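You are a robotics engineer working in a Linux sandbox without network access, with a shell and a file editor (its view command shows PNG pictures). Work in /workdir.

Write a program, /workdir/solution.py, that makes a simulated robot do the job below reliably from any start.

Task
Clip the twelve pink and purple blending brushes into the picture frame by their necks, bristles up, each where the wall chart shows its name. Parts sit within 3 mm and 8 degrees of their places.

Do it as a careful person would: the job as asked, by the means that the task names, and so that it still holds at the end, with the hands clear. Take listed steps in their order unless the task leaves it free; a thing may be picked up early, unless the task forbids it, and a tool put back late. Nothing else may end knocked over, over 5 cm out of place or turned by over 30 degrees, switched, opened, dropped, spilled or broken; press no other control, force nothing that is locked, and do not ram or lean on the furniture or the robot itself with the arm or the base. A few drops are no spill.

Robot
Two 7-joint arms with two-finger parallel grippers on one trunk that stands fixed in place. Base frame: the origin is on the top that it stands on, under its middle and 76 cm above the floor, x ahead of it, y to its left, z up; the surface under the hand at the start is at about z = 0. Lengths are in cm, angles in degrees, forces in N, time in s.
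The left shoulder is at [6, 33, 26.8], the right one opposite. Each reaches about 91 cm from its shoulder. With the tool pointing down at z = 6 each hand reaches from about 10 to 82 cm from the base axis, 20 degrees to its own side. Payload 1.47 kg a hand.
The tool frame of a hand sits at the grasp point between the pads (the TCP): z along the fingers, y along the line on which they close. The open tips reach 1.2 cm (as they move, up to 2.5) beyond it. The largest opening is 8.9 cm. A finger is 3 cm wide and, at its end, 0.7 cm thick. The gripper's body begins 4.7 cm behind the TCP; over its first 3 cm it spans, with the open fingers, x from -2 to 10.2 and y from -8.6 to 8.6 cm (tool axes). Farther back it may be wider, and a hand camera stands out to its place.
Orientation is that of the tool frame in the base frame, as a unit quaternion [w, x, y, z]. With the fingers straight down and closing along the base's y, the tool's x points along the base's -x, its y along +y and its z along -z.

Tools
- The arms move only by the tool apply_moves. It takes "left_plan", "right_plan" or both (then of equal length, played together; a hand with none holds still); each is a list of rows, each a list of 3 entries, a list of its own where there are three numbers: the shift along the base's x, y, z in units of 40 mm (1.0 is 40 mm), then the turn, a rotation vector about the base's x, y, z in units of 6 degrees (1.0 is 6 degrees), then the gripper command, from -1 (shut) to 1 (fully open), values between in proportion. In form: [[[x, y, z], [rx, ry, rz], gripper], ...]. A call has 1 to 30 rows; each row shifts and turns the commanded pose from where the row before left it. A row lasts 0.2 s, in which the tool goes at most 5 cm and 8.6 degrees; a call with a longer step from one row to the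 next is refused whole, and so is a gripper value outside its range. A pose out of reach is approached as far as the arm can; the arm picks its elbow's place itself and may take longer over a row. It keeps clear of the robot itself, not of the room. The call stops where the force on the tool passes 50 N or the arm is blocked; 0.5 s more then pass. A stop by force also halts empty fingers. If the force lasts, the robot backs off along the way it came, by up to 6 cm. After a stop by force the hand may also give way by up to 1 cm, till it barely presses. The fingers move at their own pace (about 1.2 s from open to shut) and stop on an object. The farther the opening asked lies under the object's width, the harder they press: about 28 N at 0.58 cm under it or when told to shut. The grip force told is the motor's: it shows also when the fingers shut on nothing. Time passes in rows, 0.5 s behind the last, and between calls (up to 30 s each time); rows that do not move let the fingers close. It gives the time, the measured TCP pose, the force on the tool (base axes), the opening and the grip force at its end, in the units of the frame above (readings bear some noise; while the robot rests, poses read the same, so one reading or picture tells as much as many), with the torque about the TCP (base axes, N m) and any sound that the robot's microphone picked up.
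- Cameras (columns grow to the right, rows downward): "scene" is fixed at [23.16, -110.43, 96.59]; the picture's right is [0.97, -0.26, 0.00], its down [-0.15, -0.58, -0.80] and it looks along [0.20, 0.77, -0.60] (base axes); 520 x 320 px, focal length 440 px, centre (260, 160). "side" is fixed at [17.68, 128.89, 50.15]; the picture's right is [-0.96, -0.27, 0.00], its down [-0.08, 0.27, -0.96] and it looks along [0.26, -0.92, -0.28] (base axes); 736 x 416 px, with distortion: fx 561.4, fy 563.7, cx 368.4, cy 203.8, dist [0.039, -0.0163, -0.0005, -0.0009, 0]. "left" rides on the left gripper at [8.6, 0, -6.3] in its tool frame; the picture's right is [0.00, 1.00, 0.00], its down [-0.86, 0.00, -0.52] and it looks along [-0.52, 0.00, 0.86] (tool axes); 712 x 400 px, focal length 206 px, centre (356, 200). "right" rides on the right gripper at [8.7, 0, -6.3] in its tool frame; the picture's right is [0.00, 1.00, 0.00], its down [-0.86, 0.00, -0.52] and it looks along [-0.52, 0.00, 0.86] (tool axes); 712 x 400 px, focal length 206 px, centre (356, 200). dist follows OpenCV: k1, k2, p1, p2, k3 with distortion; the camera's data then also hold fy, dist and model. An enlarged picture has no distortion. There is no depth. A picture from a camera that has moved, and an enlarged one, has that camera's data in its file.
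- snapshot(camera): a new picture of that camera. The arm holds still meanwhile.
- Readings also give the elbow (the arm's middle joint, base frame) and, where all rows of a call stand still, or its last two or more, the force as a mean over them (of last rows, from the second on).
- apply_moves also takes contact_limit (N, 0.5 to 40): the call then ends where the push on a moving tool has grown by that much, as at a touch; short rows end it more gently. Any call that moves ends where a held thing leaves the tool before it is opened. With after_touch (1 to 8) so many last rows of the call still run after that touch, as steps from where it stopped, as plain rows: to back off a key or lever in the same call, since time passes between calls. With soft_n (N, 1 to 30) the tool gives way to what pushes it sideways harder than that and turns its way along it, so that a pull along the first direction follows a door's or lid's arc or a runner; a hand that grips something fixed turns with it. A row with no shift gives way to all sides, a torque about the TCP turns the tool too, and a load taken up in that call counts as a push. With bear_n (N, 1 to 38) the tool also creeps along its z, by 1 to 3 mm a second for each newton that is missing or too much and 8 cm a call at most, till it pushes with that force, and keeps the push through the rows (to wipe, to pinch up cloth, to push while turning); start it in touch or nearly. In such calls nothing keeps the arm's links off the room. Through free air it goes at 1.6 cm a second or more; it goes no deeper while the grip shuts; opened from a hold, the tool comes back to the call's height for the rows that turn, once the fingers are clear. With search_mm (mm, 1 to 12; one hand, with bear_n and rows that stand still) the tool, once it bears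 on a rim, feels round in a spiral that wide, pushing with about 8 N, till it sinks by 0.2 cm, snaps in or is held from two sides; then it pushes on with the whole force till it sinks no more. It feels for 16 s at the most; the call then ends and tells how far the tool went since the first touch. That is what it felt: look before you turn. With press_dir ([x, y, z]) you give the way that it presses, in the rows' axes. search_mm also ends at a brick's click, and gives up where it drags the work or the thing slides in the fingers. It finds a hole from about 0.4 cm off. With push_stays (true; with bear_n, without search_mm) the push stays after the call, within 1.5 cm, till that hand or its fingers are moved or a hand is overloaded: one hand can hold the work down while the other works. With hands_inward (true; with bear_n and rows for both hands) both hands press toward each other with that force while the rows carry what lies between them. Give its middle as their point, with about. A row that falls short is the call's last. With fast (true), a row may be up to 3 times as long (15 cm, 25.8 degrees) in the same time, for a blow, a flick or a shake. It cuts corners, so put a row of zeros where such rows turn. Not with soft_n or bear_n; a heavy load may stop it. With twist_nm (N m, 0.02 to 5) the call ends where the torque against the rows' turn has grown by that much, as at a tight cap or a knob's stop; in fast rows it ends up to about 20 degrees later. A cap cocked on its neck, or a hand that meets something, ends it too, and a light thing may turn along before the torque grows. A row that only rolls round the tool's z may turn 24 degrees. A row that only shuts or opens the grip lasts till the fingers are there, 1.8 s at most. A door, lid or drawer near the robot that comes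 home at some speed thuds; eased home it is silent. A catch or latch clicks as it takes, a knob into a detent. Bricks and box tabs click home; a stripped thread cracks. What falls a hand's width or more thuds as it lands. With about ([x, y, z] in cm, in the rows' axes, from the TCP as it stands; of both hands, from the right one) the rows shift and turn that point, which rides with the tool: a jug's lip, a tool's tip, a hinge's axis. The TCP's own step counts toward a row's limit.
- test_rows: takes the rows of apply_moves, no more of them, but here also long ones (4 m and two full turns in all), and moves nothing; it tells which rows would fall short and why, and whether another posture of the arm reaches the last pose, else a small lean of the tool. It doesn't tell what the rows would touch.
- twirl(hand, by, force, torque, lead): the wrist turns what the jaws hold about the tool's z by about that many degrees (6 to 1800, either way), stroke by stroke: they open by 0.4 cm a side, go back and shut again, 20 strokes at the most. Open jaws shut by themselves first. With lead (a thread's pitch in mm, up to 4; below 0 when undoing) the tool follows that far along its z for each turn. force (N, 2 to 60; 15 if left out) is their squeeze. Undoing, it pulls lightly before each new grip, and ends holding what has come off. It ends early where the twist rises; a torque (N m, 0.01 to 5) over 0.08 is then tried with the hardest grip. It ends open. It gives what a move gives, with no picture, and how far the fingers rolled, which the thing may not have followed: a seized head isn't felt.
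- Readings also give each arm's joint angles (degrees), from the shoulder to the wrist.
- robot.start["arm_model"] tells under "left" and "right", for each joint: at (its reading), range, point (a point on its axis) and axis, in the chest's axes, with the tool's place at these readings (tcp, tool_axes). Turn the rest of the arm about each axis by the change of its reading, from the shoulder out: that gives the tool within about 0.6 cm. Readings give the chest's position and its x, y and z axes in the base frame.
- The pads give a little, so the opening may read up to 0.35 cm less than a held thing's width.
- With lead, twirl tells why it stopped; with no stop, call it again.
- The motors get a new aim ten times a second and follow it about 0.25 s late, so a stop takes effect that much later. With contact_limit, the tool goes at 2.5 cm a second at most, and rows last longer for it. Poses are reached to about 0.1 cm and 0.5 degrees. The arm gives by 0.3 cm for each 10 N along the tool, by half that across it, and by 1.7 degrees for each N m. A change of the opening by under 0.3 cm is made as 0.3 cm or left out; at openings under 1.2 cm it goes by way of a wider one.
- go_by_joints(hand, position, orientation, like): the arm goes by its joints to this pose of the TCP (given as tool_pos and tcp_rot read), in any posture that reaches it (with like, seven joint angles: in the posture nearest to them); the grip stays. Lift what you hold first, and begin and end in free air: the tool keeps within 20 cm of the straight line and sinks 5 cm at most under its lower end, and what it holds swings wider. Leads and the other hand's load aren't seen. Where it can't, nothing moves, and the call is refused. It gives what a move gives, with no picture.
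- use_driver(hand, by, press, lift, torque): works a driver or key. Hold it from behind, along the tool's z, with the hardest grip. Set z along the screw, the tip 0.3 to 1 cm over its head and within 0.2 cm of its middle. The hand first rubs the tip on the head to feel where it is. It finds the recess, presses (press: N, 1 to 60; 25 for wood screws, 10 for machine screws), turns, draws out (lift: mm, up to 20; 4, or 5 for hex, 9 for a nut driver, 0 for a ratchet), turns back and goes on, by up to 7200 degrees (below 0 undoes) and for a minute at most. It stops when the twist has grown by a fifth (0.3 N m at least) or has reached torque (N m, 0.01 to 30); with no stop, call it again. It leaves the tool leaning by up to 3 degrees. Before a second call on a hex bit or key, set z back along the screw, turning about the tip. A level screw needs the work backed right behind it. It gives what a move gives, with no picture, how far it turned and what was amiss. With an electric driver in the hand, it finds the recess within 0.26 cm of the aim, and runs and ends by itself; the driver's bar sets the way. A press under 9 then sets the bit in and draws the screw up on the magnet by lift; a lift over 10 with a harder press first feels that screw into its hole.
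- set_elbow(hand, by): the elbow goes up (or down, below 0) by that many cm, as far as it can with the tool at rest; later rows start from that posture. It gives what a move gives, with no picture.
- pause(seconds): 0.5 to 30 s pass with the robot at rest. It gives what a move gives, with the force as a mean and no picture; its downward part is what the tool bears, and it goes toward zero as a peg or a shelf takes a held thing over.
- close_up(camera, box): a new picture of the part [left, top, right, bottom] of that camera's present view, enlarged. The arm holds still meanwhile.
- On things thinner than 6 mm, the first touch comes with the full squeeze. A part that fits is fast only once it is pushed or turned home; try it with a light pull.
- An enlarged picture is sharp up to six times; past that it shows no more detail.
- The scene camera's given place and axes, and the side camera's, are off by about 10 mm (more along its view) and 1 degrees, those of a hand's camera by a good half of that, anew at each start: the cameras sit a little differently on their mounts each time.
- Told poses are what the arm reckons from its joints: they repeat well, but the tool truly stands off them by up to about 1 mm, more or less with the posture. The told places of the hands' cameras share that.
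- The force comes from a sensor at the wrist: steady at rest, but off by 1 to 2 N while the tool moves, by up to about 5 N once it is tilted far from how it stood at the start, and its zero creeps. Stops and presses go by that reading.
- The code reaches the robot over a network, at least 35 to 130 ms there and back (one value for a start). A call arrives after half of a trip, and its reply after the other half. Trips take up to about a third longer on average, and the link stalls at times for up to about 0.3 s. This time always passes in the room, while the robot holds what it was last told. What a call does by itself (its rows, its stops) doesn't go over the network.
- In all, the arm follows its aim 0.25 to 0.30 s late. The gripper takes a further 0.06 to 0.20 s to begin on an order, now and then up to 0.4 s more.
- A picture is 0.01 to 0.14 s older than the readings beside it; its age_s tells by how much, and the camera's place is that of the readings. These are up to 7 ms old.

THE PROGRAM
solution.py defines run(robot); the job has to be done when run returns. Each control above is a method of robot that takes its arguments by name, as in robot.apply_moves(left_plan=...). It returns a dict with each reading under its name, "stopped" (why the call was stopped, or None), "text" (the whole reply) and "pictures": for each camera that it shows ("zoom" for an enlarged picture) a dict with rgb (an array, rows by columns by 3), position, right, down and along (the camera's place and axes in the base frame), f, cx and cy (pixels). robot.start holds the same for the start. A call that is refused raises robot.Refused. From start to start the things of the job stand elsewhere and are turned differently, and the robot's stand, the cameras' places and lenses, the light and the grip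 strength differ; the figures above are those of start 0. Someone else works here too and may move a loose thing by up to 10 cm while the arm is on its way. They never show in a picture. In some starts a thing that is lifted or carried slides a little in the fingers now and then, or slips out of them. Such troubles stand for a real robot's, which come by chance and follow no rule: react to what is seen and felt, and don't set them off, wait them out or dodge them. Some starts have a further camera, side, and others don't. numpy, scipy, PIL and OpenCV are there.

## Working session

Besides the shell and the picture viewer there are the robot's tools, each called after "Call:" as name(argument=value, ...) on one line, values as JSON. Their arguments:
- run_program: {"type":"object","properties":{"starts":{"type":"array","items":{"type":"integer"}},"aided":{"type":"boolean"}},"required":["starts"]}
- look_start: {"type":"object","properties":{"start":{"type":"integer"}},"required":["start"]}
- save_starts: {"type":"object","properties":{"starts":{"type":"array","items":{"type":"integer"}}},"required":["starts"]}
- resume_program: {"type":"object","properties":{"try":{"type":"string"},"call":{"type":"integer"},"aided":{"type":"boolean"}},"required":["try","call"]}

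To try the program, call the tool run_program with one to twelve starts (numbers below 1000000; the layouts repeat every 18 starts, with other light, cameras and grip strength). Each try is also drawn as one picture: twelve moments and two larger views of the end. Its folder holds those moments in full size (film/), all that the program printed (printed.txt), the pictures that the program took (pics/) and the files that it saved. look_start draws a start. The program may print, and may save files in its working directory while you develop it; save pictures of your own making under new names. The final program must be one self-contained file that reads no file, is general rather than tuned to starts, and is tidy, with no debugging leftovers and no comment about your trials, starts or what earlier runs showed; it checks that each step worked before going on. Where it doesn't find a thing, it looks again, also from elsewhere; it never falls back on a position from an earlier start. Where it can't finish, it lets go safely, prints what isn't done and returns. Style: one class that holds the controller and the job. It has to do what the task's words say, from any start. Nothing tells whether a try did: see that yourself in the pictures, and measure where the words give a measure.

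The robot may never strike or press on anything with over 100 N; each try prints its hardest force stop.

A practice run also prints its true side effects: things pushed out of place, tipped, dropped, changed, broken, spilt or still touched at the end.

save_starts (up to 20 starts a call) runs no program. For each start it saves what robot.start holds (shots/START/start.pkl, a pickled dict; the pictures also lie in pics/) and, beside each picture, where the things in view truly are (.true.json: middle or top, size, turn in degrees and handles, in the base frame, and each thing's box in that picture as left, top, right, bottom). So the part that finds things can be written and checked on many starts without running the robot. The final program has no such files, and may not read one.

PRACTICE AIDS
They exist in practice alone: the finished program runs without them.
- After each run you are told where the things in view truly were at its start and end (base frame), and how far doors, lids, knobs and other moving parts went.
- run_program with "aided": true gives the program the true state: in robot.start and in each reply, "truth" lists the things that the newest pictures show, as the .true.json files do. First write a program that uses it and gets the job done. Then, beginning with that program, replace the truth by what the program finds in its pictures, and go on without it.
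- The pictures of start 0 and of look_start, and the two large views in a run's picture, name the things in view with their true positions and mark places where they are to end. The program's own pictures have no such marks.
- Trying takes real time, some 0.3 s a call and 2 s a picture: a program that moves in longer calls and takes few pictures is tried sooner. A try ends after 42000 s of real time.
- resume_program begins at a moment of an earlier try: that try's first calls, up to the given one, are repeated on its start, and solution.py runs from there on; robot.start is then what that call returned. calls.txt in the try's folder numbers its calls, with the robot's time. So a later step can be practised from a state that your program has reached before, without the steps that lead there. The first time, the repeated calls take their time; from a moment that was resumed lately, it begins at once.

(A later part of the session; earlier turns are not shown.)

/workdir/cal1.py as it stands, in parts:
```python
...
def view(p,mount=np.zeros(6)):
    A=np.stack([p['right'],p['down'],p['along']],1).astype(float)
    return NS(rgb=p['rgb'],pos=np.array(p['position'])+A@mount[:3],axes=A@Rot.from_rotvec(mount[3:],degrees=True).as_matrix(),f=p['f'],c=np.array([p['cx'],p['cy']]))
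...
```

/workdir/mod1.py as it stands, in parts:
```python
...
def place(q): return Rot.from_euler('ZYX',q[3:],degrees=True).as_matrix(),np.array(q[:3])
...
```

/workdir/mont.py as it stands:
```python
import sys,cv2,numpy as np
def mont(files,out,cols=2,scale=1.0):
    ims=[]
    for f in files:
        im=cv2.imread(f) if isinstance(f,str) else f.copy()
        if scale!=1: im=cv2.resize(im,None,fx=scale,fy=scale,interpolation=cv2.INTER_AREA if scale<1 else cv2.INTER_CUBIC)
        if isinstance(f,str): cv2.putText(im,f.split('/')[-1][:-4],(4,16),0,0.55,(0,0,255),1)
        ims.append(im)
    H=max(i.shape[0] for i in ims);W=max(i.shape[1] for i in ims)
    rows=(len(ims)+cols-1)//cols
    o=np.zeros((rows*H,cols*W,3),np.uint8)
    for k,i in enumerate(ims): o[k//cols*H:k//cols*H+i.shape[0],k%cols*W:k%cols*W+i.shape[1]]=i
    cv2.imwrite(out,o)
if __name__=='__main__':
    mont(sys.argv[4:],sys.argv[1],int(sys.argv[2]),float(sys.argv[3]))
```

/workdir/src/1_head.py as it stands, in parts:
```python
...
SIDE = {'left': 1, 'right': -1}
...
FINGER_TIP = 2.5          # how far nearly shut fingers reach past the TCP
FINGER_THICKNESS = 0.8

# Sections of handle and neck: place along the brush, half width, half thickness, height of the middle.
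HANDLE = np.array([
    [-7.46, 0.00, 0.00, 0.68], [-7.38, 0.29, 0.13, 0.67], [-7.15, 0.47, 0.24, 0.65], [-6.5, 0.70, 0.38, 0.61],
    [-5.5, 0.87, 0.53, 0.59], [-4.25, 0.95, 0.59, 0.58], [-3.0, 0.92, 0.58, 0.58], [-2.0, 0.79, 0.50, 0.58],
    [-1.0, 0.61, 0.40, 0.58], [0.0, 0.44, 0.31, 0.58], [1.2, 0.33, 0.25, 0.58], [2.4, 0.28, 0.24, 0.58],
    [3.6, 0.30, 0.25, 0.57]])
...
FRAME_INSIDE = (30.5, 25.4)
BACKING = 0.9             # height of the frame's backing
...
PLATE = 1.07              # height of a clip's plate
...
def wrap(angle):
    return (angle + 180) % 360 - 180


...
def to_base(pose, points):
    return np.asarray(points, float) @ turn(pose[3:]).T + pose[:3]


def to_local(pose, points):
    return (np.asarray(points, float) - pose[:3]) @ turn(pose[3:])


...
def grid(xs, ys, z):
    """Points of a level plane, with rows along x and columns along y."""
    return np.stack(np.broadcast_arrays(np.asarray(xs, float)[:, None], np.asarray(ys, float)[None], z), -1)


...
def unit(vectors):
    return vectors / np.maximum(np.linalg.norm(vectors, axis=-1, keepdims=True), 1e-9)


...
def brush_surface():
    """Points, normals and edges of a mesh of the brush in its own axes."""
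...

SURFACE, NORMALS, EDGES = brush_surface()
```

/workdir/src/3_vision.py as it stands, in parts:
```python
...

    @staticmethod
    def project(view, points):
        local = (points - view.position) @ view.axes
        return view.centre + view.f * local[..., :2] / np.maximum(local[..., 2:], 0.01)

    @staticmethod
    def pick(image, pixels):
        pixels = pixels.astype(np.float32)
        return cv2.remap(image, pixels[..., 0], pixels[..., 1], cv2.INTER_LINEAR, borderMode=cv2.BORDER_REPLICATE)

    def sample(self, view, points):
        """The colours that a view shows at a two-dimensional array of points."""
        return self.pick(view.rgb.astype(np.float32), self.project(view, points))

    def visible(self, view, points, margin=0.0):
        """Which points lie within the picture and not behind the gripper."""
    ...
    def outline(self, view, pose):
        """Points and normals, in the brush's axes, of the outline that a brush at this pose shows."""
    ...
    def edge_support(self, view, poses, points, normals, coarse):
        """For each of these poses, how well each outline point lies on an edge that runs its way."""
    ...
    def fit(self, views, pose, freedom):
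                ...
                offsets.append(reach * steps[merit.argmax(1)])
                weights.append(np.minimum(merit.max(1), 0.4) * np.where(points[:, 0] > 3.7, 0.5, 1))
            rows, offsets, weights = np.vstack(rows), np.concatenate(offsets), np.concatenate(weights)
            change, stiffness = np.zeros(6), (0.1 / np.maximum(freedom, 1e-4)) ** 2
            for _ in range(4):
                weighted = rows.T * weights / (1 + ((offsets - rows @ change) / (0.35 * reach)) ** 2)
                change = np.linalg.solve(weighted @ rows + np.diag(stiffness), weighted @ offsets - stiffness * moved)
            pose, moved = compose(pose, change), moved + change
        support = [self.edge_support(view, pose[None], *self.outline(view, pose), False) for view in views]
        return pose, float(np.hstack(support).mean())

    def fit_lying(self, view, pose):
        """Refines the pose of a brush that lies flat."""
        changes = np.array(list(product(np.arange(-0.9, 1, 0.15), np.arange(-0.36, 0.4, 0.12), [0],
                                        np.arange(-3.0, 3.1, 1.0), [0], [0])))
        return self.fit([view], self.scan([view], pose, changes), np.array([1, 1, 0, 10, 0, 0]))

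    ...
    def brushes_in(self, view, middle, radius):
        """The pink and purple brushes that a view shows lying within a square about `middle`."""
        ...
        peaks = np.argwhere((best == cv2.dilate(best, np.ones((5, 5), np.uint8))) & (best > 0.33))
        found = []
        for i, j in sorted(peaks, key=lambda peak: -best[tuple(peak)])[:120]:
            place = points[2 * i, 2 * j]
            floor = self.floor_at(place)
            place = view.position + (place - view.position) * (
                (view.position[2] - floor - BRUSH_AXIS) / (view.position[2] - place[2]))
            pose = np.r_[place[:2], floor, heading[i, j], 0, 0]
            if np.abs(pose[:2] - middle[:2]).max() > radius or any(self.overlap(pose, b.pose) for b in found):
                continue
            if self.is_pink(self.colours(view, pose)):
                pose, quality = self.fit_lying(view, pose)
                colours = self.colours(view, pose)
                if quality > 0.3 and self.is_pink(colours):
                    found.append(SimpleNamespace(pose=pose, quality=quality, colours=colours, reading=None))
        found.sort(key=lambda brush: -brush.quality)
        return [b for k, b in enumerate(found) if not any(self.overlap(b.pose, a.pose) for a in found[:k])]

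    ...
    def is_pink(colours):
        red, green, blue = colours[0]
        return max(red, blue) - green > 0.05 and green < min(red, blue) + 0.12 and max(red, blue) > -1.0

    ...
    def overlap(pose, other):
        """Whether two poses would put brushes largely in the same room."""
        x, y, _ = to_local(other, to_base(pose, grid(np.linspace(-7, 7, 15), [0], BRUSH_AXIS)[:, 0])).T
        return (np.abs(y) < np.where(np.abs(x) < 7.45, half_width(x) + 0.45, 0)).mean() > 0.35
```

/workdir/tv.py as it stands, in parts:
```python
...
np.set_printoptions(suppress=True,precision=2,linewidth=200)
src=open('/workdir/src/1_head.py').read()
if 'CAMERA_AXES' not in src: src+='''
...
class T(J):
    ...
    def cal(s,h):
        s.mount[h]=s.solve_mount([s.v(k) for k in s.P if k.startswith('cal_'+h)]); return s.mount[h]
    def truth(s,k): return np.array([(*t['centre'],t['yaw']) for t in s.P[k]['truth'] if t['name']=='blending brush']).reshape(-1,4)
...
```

View /workdir/tmp/m.png

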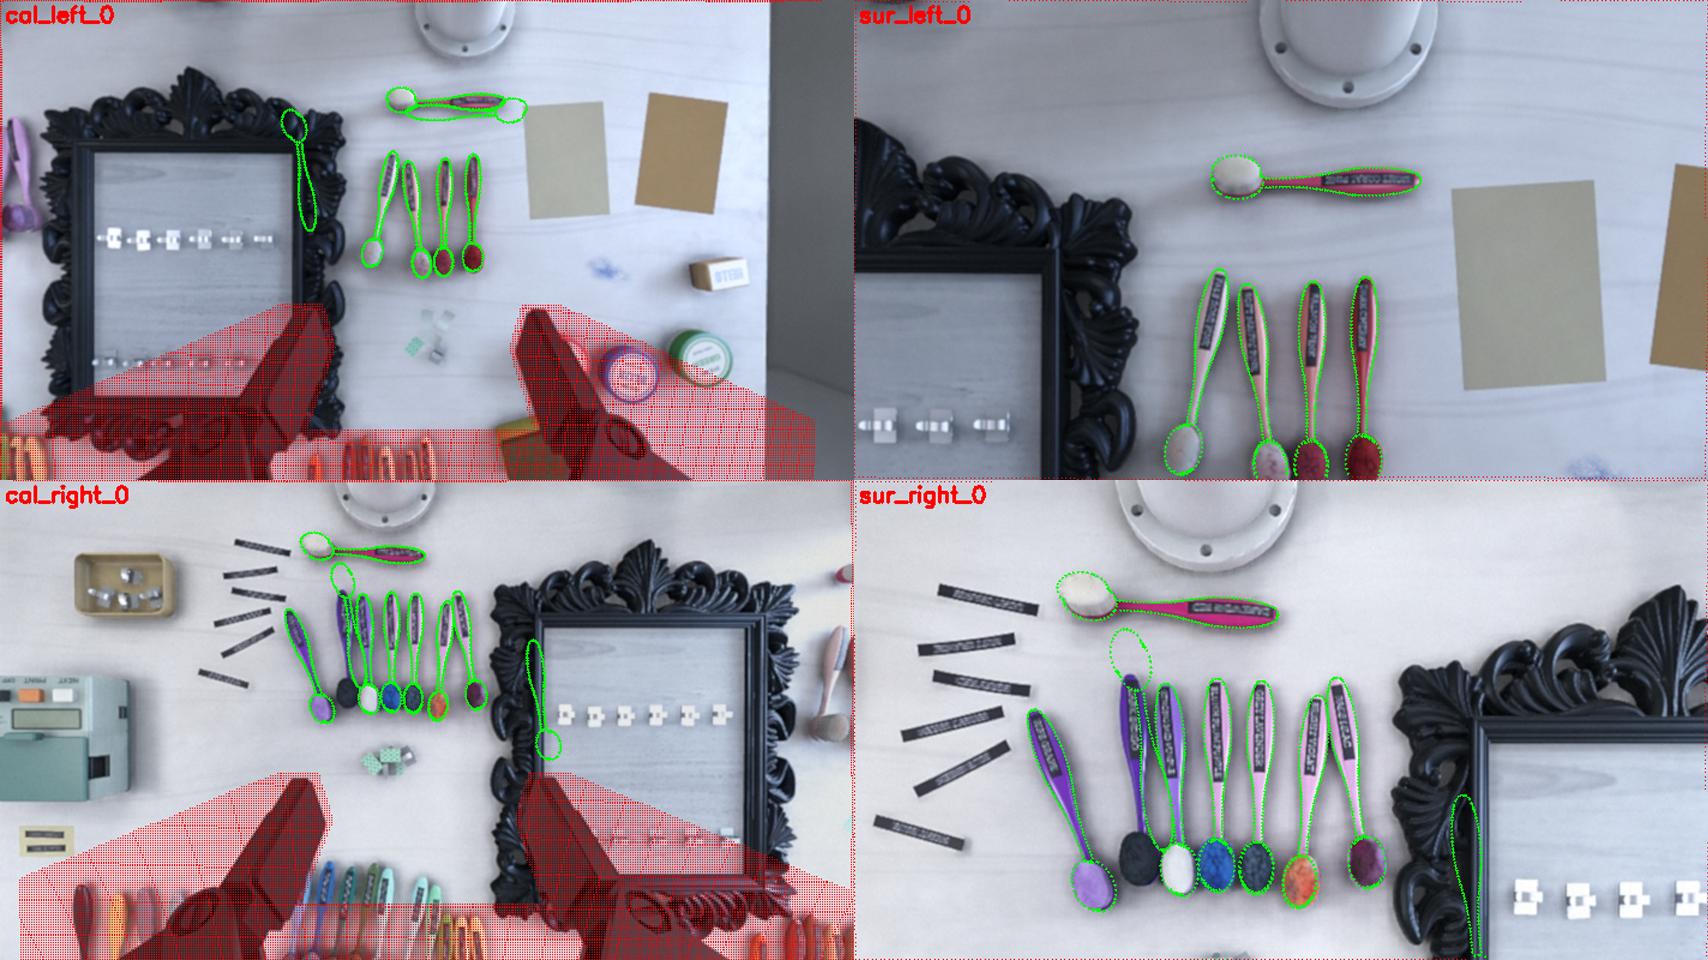

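```bash
cd /workdir; python3 - <<'E'
s=open('src/3_vision.py').read()
s=s.replace("""        support = [self.edge_support(view, pose[None], *self.outline(view, pose), False) for view in views]
        return pose, float(np.hstack(support).mean())
""","""        return pose, np.mean([self.quality(view, pose) for view in views])

    def quality(self, view, pose):
        \"\"\"How well a brush at this pose lies on a view's edges, where its worst parts count most.\"\"\"
        points, normals = self.outline(view, pose)
        if len(points) < 20:
            return 0.0
        support = self.edge_support(view, pose[None], points, normals, False)[0]
        left = np.cross(to_local(pose, view.position) - points, normals)[:, 0] > 0
        part = np.digitize(points[:, 0], [-6.7, -1, 3.65]) * 2 + (left & (points[:, 0] > -6.7))
        shares = np.array([support[part == k].mean() for k in range(8) if (part == k).sum() > 3])
        self.shares = shares
        return float(np.exp(np.log(np.maximum(shares, 0.03)).mean()) * min(len(shares) / 6, 1))
""")
s=s.replace("""            if self.is_pink(self.colours(view, pose)):
                pose, quality = self.fit_lying(view, pose)
                colours = self.colours(view, pose)
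                if quality > 0.3 and self.is_pink(colours):
                    found.append(SimpleNamespace(pose=pose, quality=quality, colours=colours, reading=None))
""","""            if self.is_coloured(self.colours(view, pose)):
                pose, quality = self.fit_lying(view, pose)
                colours = self.colours(view, pose)
                if quality > 0.3 and self.is_coloured(colours):
                    found.append(SimpleNamespace(pose=pose, quality=quality, colours=colours, reading=None))
""")
s=s.replace("or any(self.overlap(pose, b.pose) for b in found):","or any(\n                    b.quality > 0.5 and self.overlap(pose, b.pose) for b in found):")
a=s.index("    @staticmethod\n    def is_pink"); b=s.index("    @staticmethod\n    def overlap")
s=s[:a]+"""    @staticmethod
    def is_coloured(colours):
        \"\"\"Tells a brush's neck from the black frame, the labels and shadows.\"\"\"
        return colours[0].max() > -0.25 or np.ptp(colours[0]) > 0.4

"""+s[b:]
open('src/3_vision.py','w').write(s)
E
cat > t1.py <<'E'
from tv import *
G=[];F=[];miss=[]
for run in ['012_start29','012_start18','012_start19']:
    s=T(run)
    for h,sd in SIDE.items():
        s.cal(h)
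        for k in (f'cal_{h}_0',f'sur_{h}_0',f'cal_{h}_1',f'cal_{h}_3',f'cal_{h}_4'):
            v=s.v(k); t=time.time(); B=s.brushes_in(v,np.array((30,28*sd)),20); Tr=s.truth(k); got=set()
            for b in B:
                d=b.pose[[0,1,3]]-Tr[:,[0,1,3]]; d[:,2]=wrap(d[:,2]); j=np.hypot(*d[:,:2].T).argmin(); s.quality(v,b.pose)
                if np.hypot(*d[j,:2])<1 and abs(d[j,2])<5: G.append([b.quality,*d[j]]); got.add(j)
                else: print('false',run,k,'%.2f'%b.quality,b.pose[[0,1,3]],s.shares,b.colours[0])
            for j,t in enumerate(Tr):
                p=np.r_[t[:2],0,t[3],0,0]
                if j not in got and abs(t[1]-28*sd)<19 and s.visible(v,to_base(p,[[-7.4,0,.6],[0,0,.6],[7.4,0,2]])).all() and np.linalg.norm(v.position-t[:3])<1.5*v.position[2]: print('MISS',run,k,t,s.fit_lying(v,p)[1])
G=np.array(G); print(len(G),np.percentile(G[:,0],[0,5,20,50,90]),np.percentile(abs(G[:,1:]),[50,90,100],axis=0))
E
python3 t1.py
```

```text
false 012_start29 cal_left_1 0.62 [31.94 34.13 -0.83] [0.64 0.78 0.33 0.88 0.75 0.53] [-0.04 -0.65 -0.59]
false 012_start19 cal_right_1 0.45 [32.64 -8.45 16.6 ] [0.63 0.31 0.54 0.32 0.62 0.41] [ 0.   -0.18 -0.04]
false 012_start19 cal_right_1 0.34 [  29.91  -12.94 -179.57] [0.44 0.44 0.54 0.81 0.13] [-0.05 -0.01 -0.05]
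168 [0.38 0.45 0.53 0.6  0.69] [[0.05 0.05 0.26]
 [0.13 0.13 0.72]
 [0.3  0.34 1.98]]
```

```bash
cd /workdir/src; cat > 4_reading.py <<'E'
    # ---------------------------------------------------------------- chart and labels

    def printed_area(self, view):
        """Points on the rays through the corners of the largest printed area in a view."""
        pixels = np.dstack(np.indices(view.rgb.shape[:2])[::-1])
        rays = np.dstack([(pixels - view.centre) / view.f, np.ones(pixels.shape[:2])]) @ view.axes.T
        points = view.position + 25 * rays
        grey = cv2.GaussianBlur(view.rgb.min(-1).astype(np.float32), (0, 0), 0.8)
        ink = grey < 0.85 * cv2.morphologyEx(grey, cv2.MORPH_CLOSE, np.ones((9, 9), np.uint8))
        ink = (ink & self.visible(view, points, 0.3)).astype(np.uint8)
        for step, size in ((cv2.MORPH_CLOSE, 17), (cv2.MORPH_OPEN, 25)):
            ink = cv2.morphologyEx(ink, step, np.ones((size, size), np.uint8))
        count, _, stats, _ = cv2.connectedComponentsWithStats(ink)
        if count < 2:
            return None
        left, top, width, height, _ = stats[1 + stats[1:, 4].argmax()]
        low, high = np.maximum([left - 10, top - 10], 0), np.minimum([left + width + 10, top + height + 10], PICTURE - 1)
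        return points[[low[1], high[1]], [low[0], high[0]]]

    @staticmethod
    def chart_cells(view):
        """Upright pictures of the chart's twelve cells in reading order; None unless all of them show."""
        image = np.ascontiguousarray(view.rgb[::-1, ::-1])
        grey = cv2.GaussianBlur(image.mean(-1).astype(np.float32), (0, 0), 0.7)
        shade = grey / np.maximum(cv2.morphologyEx(grey, cv2.MORPH_CLOSE, np.ones((7, 7), np.uint8)), 1)
        for level in (0.9, 0.93, 0.86, 0.95, 0.8):
            count, labels, stats, _ = cv2.connectedComponentsWithStats((shade > level).astype(np.uint8), None, 4)
            quads = []
            for k in np.flatnonzero((stats[:, 4] > 2500) & (stats[:, 3] > 1.4 * stats[:, 2])):
                hull = cv2.convexHull(np.argwhere(labels == k)[:, ::-1].astype(np.float32))[:, 0]
                quad = hull[(hull @ np.array([[-1, 1, 1, -1], [-1, -1, 1, 1]])).argmax(0)]
                if k and cv2.contourArea(quad) > 0.88 * cv2.contourArea(hull):
                    quads.append(quad)
            areas = np.array([cv2.contourArea(quad) for quad in quads])
            if len(quads) == 12 and areas.min() > 0.5 * areas.max():
                quads.sort(key=lambda quad: quad[:, 1].mean())
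                quads = [q for row in (quads[:6], quads[6:]) for q in sorted(row, key=lambda quad: quad[:, 0].mean())]
                flat = np.float32([[3, 3], [157, 3], [157, 357], [3, 357]])
                return [cv2.warpPerspective(image, cv2.getPerspectiveTransform(quad, flat), (160, 360),
                                            flags=cv2.INTER_CUBIC).astype(np.float32) for quad in quads]
        return None

    @staticmethod
    def trimmed(ink):
        """One line of lettering, cut to its letters and scaled to a standard height."""
        rows = np.flatnonzero(ink.mean(1) > 0.35 * np.percentile(ink.mean(1), 80))
        ink = ink[rows[0]:rows[-1] + 1]
        columns = np.flatnonzero(ink.max(0) > 0.5)
        if len(columns) < 2:
            return np.zeros((LETTER, LETTER), np.float32)
        ink = ink[:, columns[0]:columns[-1] + 1]
        return cv2.resize(ink, (max(round(ink.shape[1] * LETTER / len(ink)), 1), LETTER), interpolation=cv2.INTER_AREA)

    def read_cell(self, cell):
        """The name in a cell of the chart, set in one line, and the colours of the brush drawn above it."""
        white = np.median(np.r_[cell[20:220, 15:40], cell[20:220, 120:145]], (0, 1))
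        colours = np.log(np.array([np.median(cell[row - 12:row + 12, 73:87], (0, 1)) for row in (170, 46)]) / white + 0.05)
        dark = 1 - (cell / white).max(-1)[238:355, 4:156]
        ink = np.clip(dark / np.percentile(dark, 97), 0, 1)
        bands = np.flatnonzero(np.diff(np.r_[0, (ink[:, 6:-6] > 0.6).sum(1) > 5, 0])).reshape(-1, 2)
        parts = []
        for top, bottom in bands[bands[:, 1] - bands[:, 0] > 10]:
            parts += [self.trimmed(ink[top:bottom]), np.zeros((LETTER, LETTER // 2), np.float32)]
        return SimpleNamespace(name=np.hstack(parts[:-1]), colours=colours) if parts else None

    def lettering(self, view, pose):
        """The lettering of a brush's label as one line; None if no label shows."""
        along, across = np.meshgrid(np.arange(-7.2, 0.2, 0.02), np.arange(0.66, -0.67, -0.02))
        width, thickness, middle = (np.interp(along, HANDLE[:, 0], HANDLE[:, k]) for k in (1, 2, 3))
        height = middle + thickness * np.sqrt(np.maximum(1 - (across / width) ** 2, 0))
        image = self.sample(view, to_base(pose, np.dstack([along, across, height])))
        plain = cv2.morphologyEx(cv2.GaussianBlur(image, (0, 0), 1), cv2.MORPH_OPEN, np.ones((15, 15), np.uint8))
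        level = np.where(np.abs(across) < width - 0.03, plain.max(-1), 255).astype(np.float32)
        darkest = np.percentile(level, 12)
        handle = np.median(self.sample(view, to_base(pose, grid(np.linspace(0, 2, 12), [-0.1, 0.1], 0.8))).max(-1))
        strip = cv2.morphologyEx((level < 0.45 * darkest + 0.55 * handle).astype(np.uint8), cv2.MORPH_OPEN,
                                 np.ones((21, 21), np.uint8))
        count, labels, stats, _ = cv2.connectedComponentsWithStats(strip)
        if count < 2 or stats[1:, 4].max() < 3000:
            return None
        strip = cv2.erode((labels == 1 + stats[1:, 4].argmax()).astype(np.uint8), np.ones((7, 7), np.uint8))
        ink = (image - plain).min(-1) * strip
        ink = np.clip(ink / max(np.percentile(ink[strip > 0], 97), 1), 0, 1).astype(np.float32)
        columns = np.arange(ink.shape[1]) - ink.shape[1] / 2
        rows = np.arange(ink.shape[0])[:, None]
        sheared = [self.pick(ink, np.dstack(np.broadcast_arrays(columns + ink.shape[1] / 2, rows + lean * columns)))
                   for lean in np.arange(-0.06, 0.061, 0.01)]
        return self.trimmed(max(sheared, key=lambda option: (option.mean(1) ** 2).sum()))

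    @staticmethod
    def likeness(label, name):
        """How alike two lines of lettering are, from -1 to 1, with the widths of their letters left free."""
        def columns(line):
            line = cv2.GaussianBlur(cv2.resize(line, (name.shape[1], LETTER)), (0, 0), 1.1)
            line = (line - line.mean()) / (line.std() + 1e-6)
            line = np.pad(line, ((0, 0), (2, 2)))
            return unit(np.vstack([line[:, :-4], line[:, 2:-2], line[:, 4:]]).T)
        alike = columns(label) @ columns(name).T
        count = len(alike)
        total = np.full((count + 2, count + 2), -1e6)
        total[1, 1] = 0
        padded = np.pad(alike, ((2, 0), (2, 0)))
        for i in range(2, count + 2):
            here = padded[i, 2:]
            total[i, 2:] = np.max([total[i - 1, 1:-1] + 2 * here,
                                   total[i - 1, :-2] + 2 * padded[i, 1:-1] + here - 0.15,
                                   total[i - 2, 1:-1] + 2 * padded[i - 1, 2:] + here - 0.15], 0)
        return total[-1, -1] / (2 * count)

    # ---------------------------------------------------------------- frame and table

    def top_view(self, views):
        """A map of the table, each point taken from the view that sees it most steeply, as shares of its white."""
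        image, steepest = np.zeros(TABLE.shape, np.float32), np.zeros(TABLE.shape[:2])
        for view in views:
            steep = -unit(TABLE - view.position)[..., 2] * self.visible(view, TABLE, 0.4)
            colours = self.sample(view, TABLE)
            seen = colours[steep > 0.6]
            white = np.median(seen[seen.sum(1) >= np.percentile(seen.sum(1), 50)], 0)
            take = steep > np.maximum(steepest, 0.5)
            image[take], steepest[take] = colours[take] / white, steep[take]
        return image

    @staticmethod
    def frame_in(top):
        """The pose of the frame's inside: the light rectangle of its size that is ringed by black."""
        light = cv2.morphologyEx((top.max(-1) > 0.5).astype(np.uint8), cv2.MORPH_OPEN, np.ones((5, 5), np.uint8))
        for contour in cv2.findContours(light, cv2.RETR_LIST, cv2.CHAIN_APPROX_SIMPLE)[0]:
            places = TABLE[contour[:, 0, 1], contour[:, 0, 0], :2].astype(np.float32)
            middle, size, yaw = cv2.minAreaRect(places)
            if size[0] < size[1]:
                size, yaw = size[::-1], yaw + 90
            if np.abs(np.subtract(size, FRAME_INSIDE)).max() < 1.5 and cv2.contourArea(places) > 0.9 * np.prod(size):
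                return np.r_[middle, BACKING, wrap(2 * yaw) / 2, 0, 0]
        return None

    def floor_at(self, place):
        """The height of what a brush lies on at this place."""
        inside = self.frame is not None and (
            np.abs(to_local(self.frame, place)[:2]) < np.array(FRAME_INSIDE) / 2).all()
        return BACKING if inside else 0.0

    def slots_in(self, view, xs, ys, covered=False):
        """The dark slots under the clips' tongues in this part of the frame, as (strength, place), best first.

        Places are in the frame's axes. With `covered`, only the end of the slot beside a clipped neck counts.
        """
        step = 0.025
        points = grid(np.arange(xs[0] - 1, xs[1] + 1, step), np.arange(ys[0] - 1, ys[1] + 1, step), PLATE - BACKING)
        image = np.log(self.sample(view, to_base(self.frame, points)).max(-1) + 12)
        x, y = grid(np.arange(-40, 41) * step, np.arange(-40, 41) * step, 0)[..., :2].transpose(2, 0, 1)
        ends = (-0.77, -0.2) if covered else (-0.77, 0.66)
        span, deep = (y > ends[0] + 0.05) & (y < ends[1] - 0.05), (x > -0.3) & (x < -0.05)
        kernels = [np.clip(-(x + 0.33) / step, -1, 1) * (np.abs(x + 0.33) < 0.17) * span,
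                   np.clip(-(y - ends[0]) / step, -1, 1) * (np.abs(y - ends[0]) < 0.12) * deep,
                   np.clip((y - ends[1]) / step, -1, 1) * (np.abs(y - ends[1]) < 0.12) * deep]
        steps = [cv2.filter2D(image, -1, (2 * k / np.abs(k).sum()).astype(np.float32)) for k in kernels]
        score = np.sqrt(np.maximum(steps[0], 0) * np.maximum(steps[1] if covered else (steps[1] + steps[2]) / 2, 0))
        usable = self.visible(view, to_base(self.frame, points), 0.1)
        usable[:40], usable[-40:], usable[:, :40], usable[:, -40:] = False, False, False, False
        peaks = np.argwhere(usable & (score > 0.12) & (score == cv2.dilate(score, np.ones((121, 81), np.uint8))))
        return sorted(((score[i, j], points[i, j, :2]) for i, j in peaks), key=lambda slot: -slot[0])

E
python3 - <<'E'
s=open('1_head.py').read()
s=s.replace("FINGER_THICKNESS = 0.8\n","""FINGER_THICKNESS = 0.8
PICTURE = np.array([712, 400])
CAMERA_PLACE = np.array([8.65, 0, -6.3])
CAMERA_AXES = np.array([[0, 1, 0], [-0.856, 0, -0.517], [-0.517, 0, 0.856]]).T
LETTER = 16               # height in pixels at which lettering is compared
""")
s=s.replace("SURFACE, NORMALS, EDGES = brush_surface()\n","SURFACE, NORMALS, EDGES = brush_surface()\nTABLE = grid(np.arange(5, 80, 0.2), np.arange(-65, 65, 0.2), 1.2)\n")
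open('1_head.py','w').write(s)
E
cd ..; cat > t2.py <<'E'
from tv import *
ims=[]; tops=[]
for run in ['012_start29','012_start18','012_start19']:
    s=T(run)
    for h in SIDE: s.cal(h)
    top=s.top_view([s.v(k) for k in s.P if k.startswith('cal')]); s.frame=s.frame_in(top); print(s.frame)
    tops.append(np.clip(top[...,::-1]*200,0,255).astype(np.uint8))
    v=s.v('chart'); a=s.printed_area(v); print(s.project(v,a).ravel())
    for k in('chart','chartz'):
        c=s.chart_cells(s.v(k)); print(k,c is not None)
        if c is not None:
            ims.append(np.clip(np.hstack(c)[...,::-1],0,255).astype(np.uint8)); R=[s.read_cell(x) for x in c]
            t=np.hstack([np.pad(r.name,((0,0),(0,20))) for r in R]); ims[-1][:16,:min(t.shape[1],1920)]=(255*t[:,:1920,None]).astype(np.uint8)
    for k in s.P:
        if k.startswith('row'): print(k,[(round(float(a),2),*np.round(to_base(s.frame,[*b,0])[:2],2).tolist()) for a,b in s.slots_in(s.v(k),(-8,14),(-12,12))][:7])
ims.append(np.hstack(tops)); cv2.imwrite('tmp/m.png',np.vstack([np.pad(i,((0,0),(0,1950-i.shape[1]),(0,0))) for i in ims]))
E
python3 t2.py
```

```text
[39.9 -1.1  0.9  0.   0.   0. ]
[295.99  62.01 393.99 108.  ]
chart False
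chartz True
row0 [(0.68, 36.03, 0.4), (0.67, 36.18, -3.5), (0.64, 36.23, -7.3), (0.63, 36.05, 4.07), (0.61, 35.9, 8.5), (0.58, 35.8, -5.63), (0.56, 35.6, 1.97)]
rowo0 [(0.77, 50.78, -4.25), (0.75, 35.28, 8.45), (0.75, 50.68, 4.77), (0.74, 50.78, 0.4), (0.74, 50.65, 9.2), (0.7, 35.38, 0.35), (0.7, 35.4, 4.3)]
row1 [(0.7, 51.4, 0.37), (0.66, 51.43, -4.25), (0.64, 51.3, 4.75), (0.6, 51.28, 9.55), (0.58, 51.0, -2.68), (0.55, 50.33, 7.75)]
rowo1 [(0.79, 50.65, 9.15), (0.76, 50.65, 4.75), (0.69, 50.75, 0.32), (0.69, 50.78, -7.7), (0.67, 50.75, -4.25), (0.57, 50.93, 1.95), (0.57, 50.93, -2.68)]
[44.7  3.9  0.9  0.   0.   0. ]
[260.02  74.01 486.99 243.99]
chart False
chartz True
row0 [(0.73, 40.28, 13.12), (0.7, 40.5, 1.45), (0.67, 40.4, 5.55), (0.66, 40.43, 9.55), (0.65, 40.38, 11.85), (0.64, 40.58, -8.0), (0.64, 40.33, -6.08)]
rowo0 [(1.01, 40.25, 13.22), (0.94, 40.4, 9.3), (0.89, 40.38, 5.4), (0.86, 40.33, -5.75), (0.84, 40.6, -2.15), (0.8, 40.53, 1.52), (0.58, 40.83, -7.98)]
row1 [(0.72, 55.68, 14.07), (0.66, 56.43, -7.75), (0.65, 55.85, 12.82), (0.63, 55.78, 5.47), (0.62, 55.98, -1.2), (0.61, 55.75, 0.65), (0.61, 55.7, 9.25)]
rowo1 [(1.0, 55.65, 14.15), (0.95, 55.65, 9.72), (0.87, 55.73, 5.32), (0.85, 55.8, -2.68), (0.82, 55.63, -6.33), (0.81, 55.78, 0.75), (0.6, 56.15, -1.15)]
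[44.9 14.   0.9  0.   0.   0. ]
[228.01  70.99 455.99 257.01]
chart False
chartz True
row0 [(0.72, 40.3, 23.43), (0.71, 40.38, 15.58), (0.7, 40.38, 22.13), (0.68, 40.45, 19.78), (0.65, 40.48, 11.63), (0.65, 40.5, 2.1), (0.64, 40.28, 4.0)]
rowo0 [(1.15, 40.5, 19.45), (1.14, 40.38, 23.4), (0.95, 40.45, 15.53), (0.9, 40.65, 7.93), (0.89, 40.38, 4.28), (0.83, 40.6, 11.6), (0.49, 46.48, 21.43)]
row1 [(0.73, 56.35, 2.33), (0.72, 55.93, 8.93), (0.7, 55.7, 24.35), (0.68, 55.78, 23.13), (0.65, 56.0, 5.33), (0.63, 55.7, 19.53), (0.63, 55.75, 15.53)]
rowo1 [(1.05, 55.75, 19.93), (1.02, 55.75, 24.38), (0.9, 55.8, 15.48), (0.83, 55.85, 7.4), (0.8, 55.65, 3.73), (0.76, 55.8, 10.85), (0.67, 56.23, 8.95)]
```

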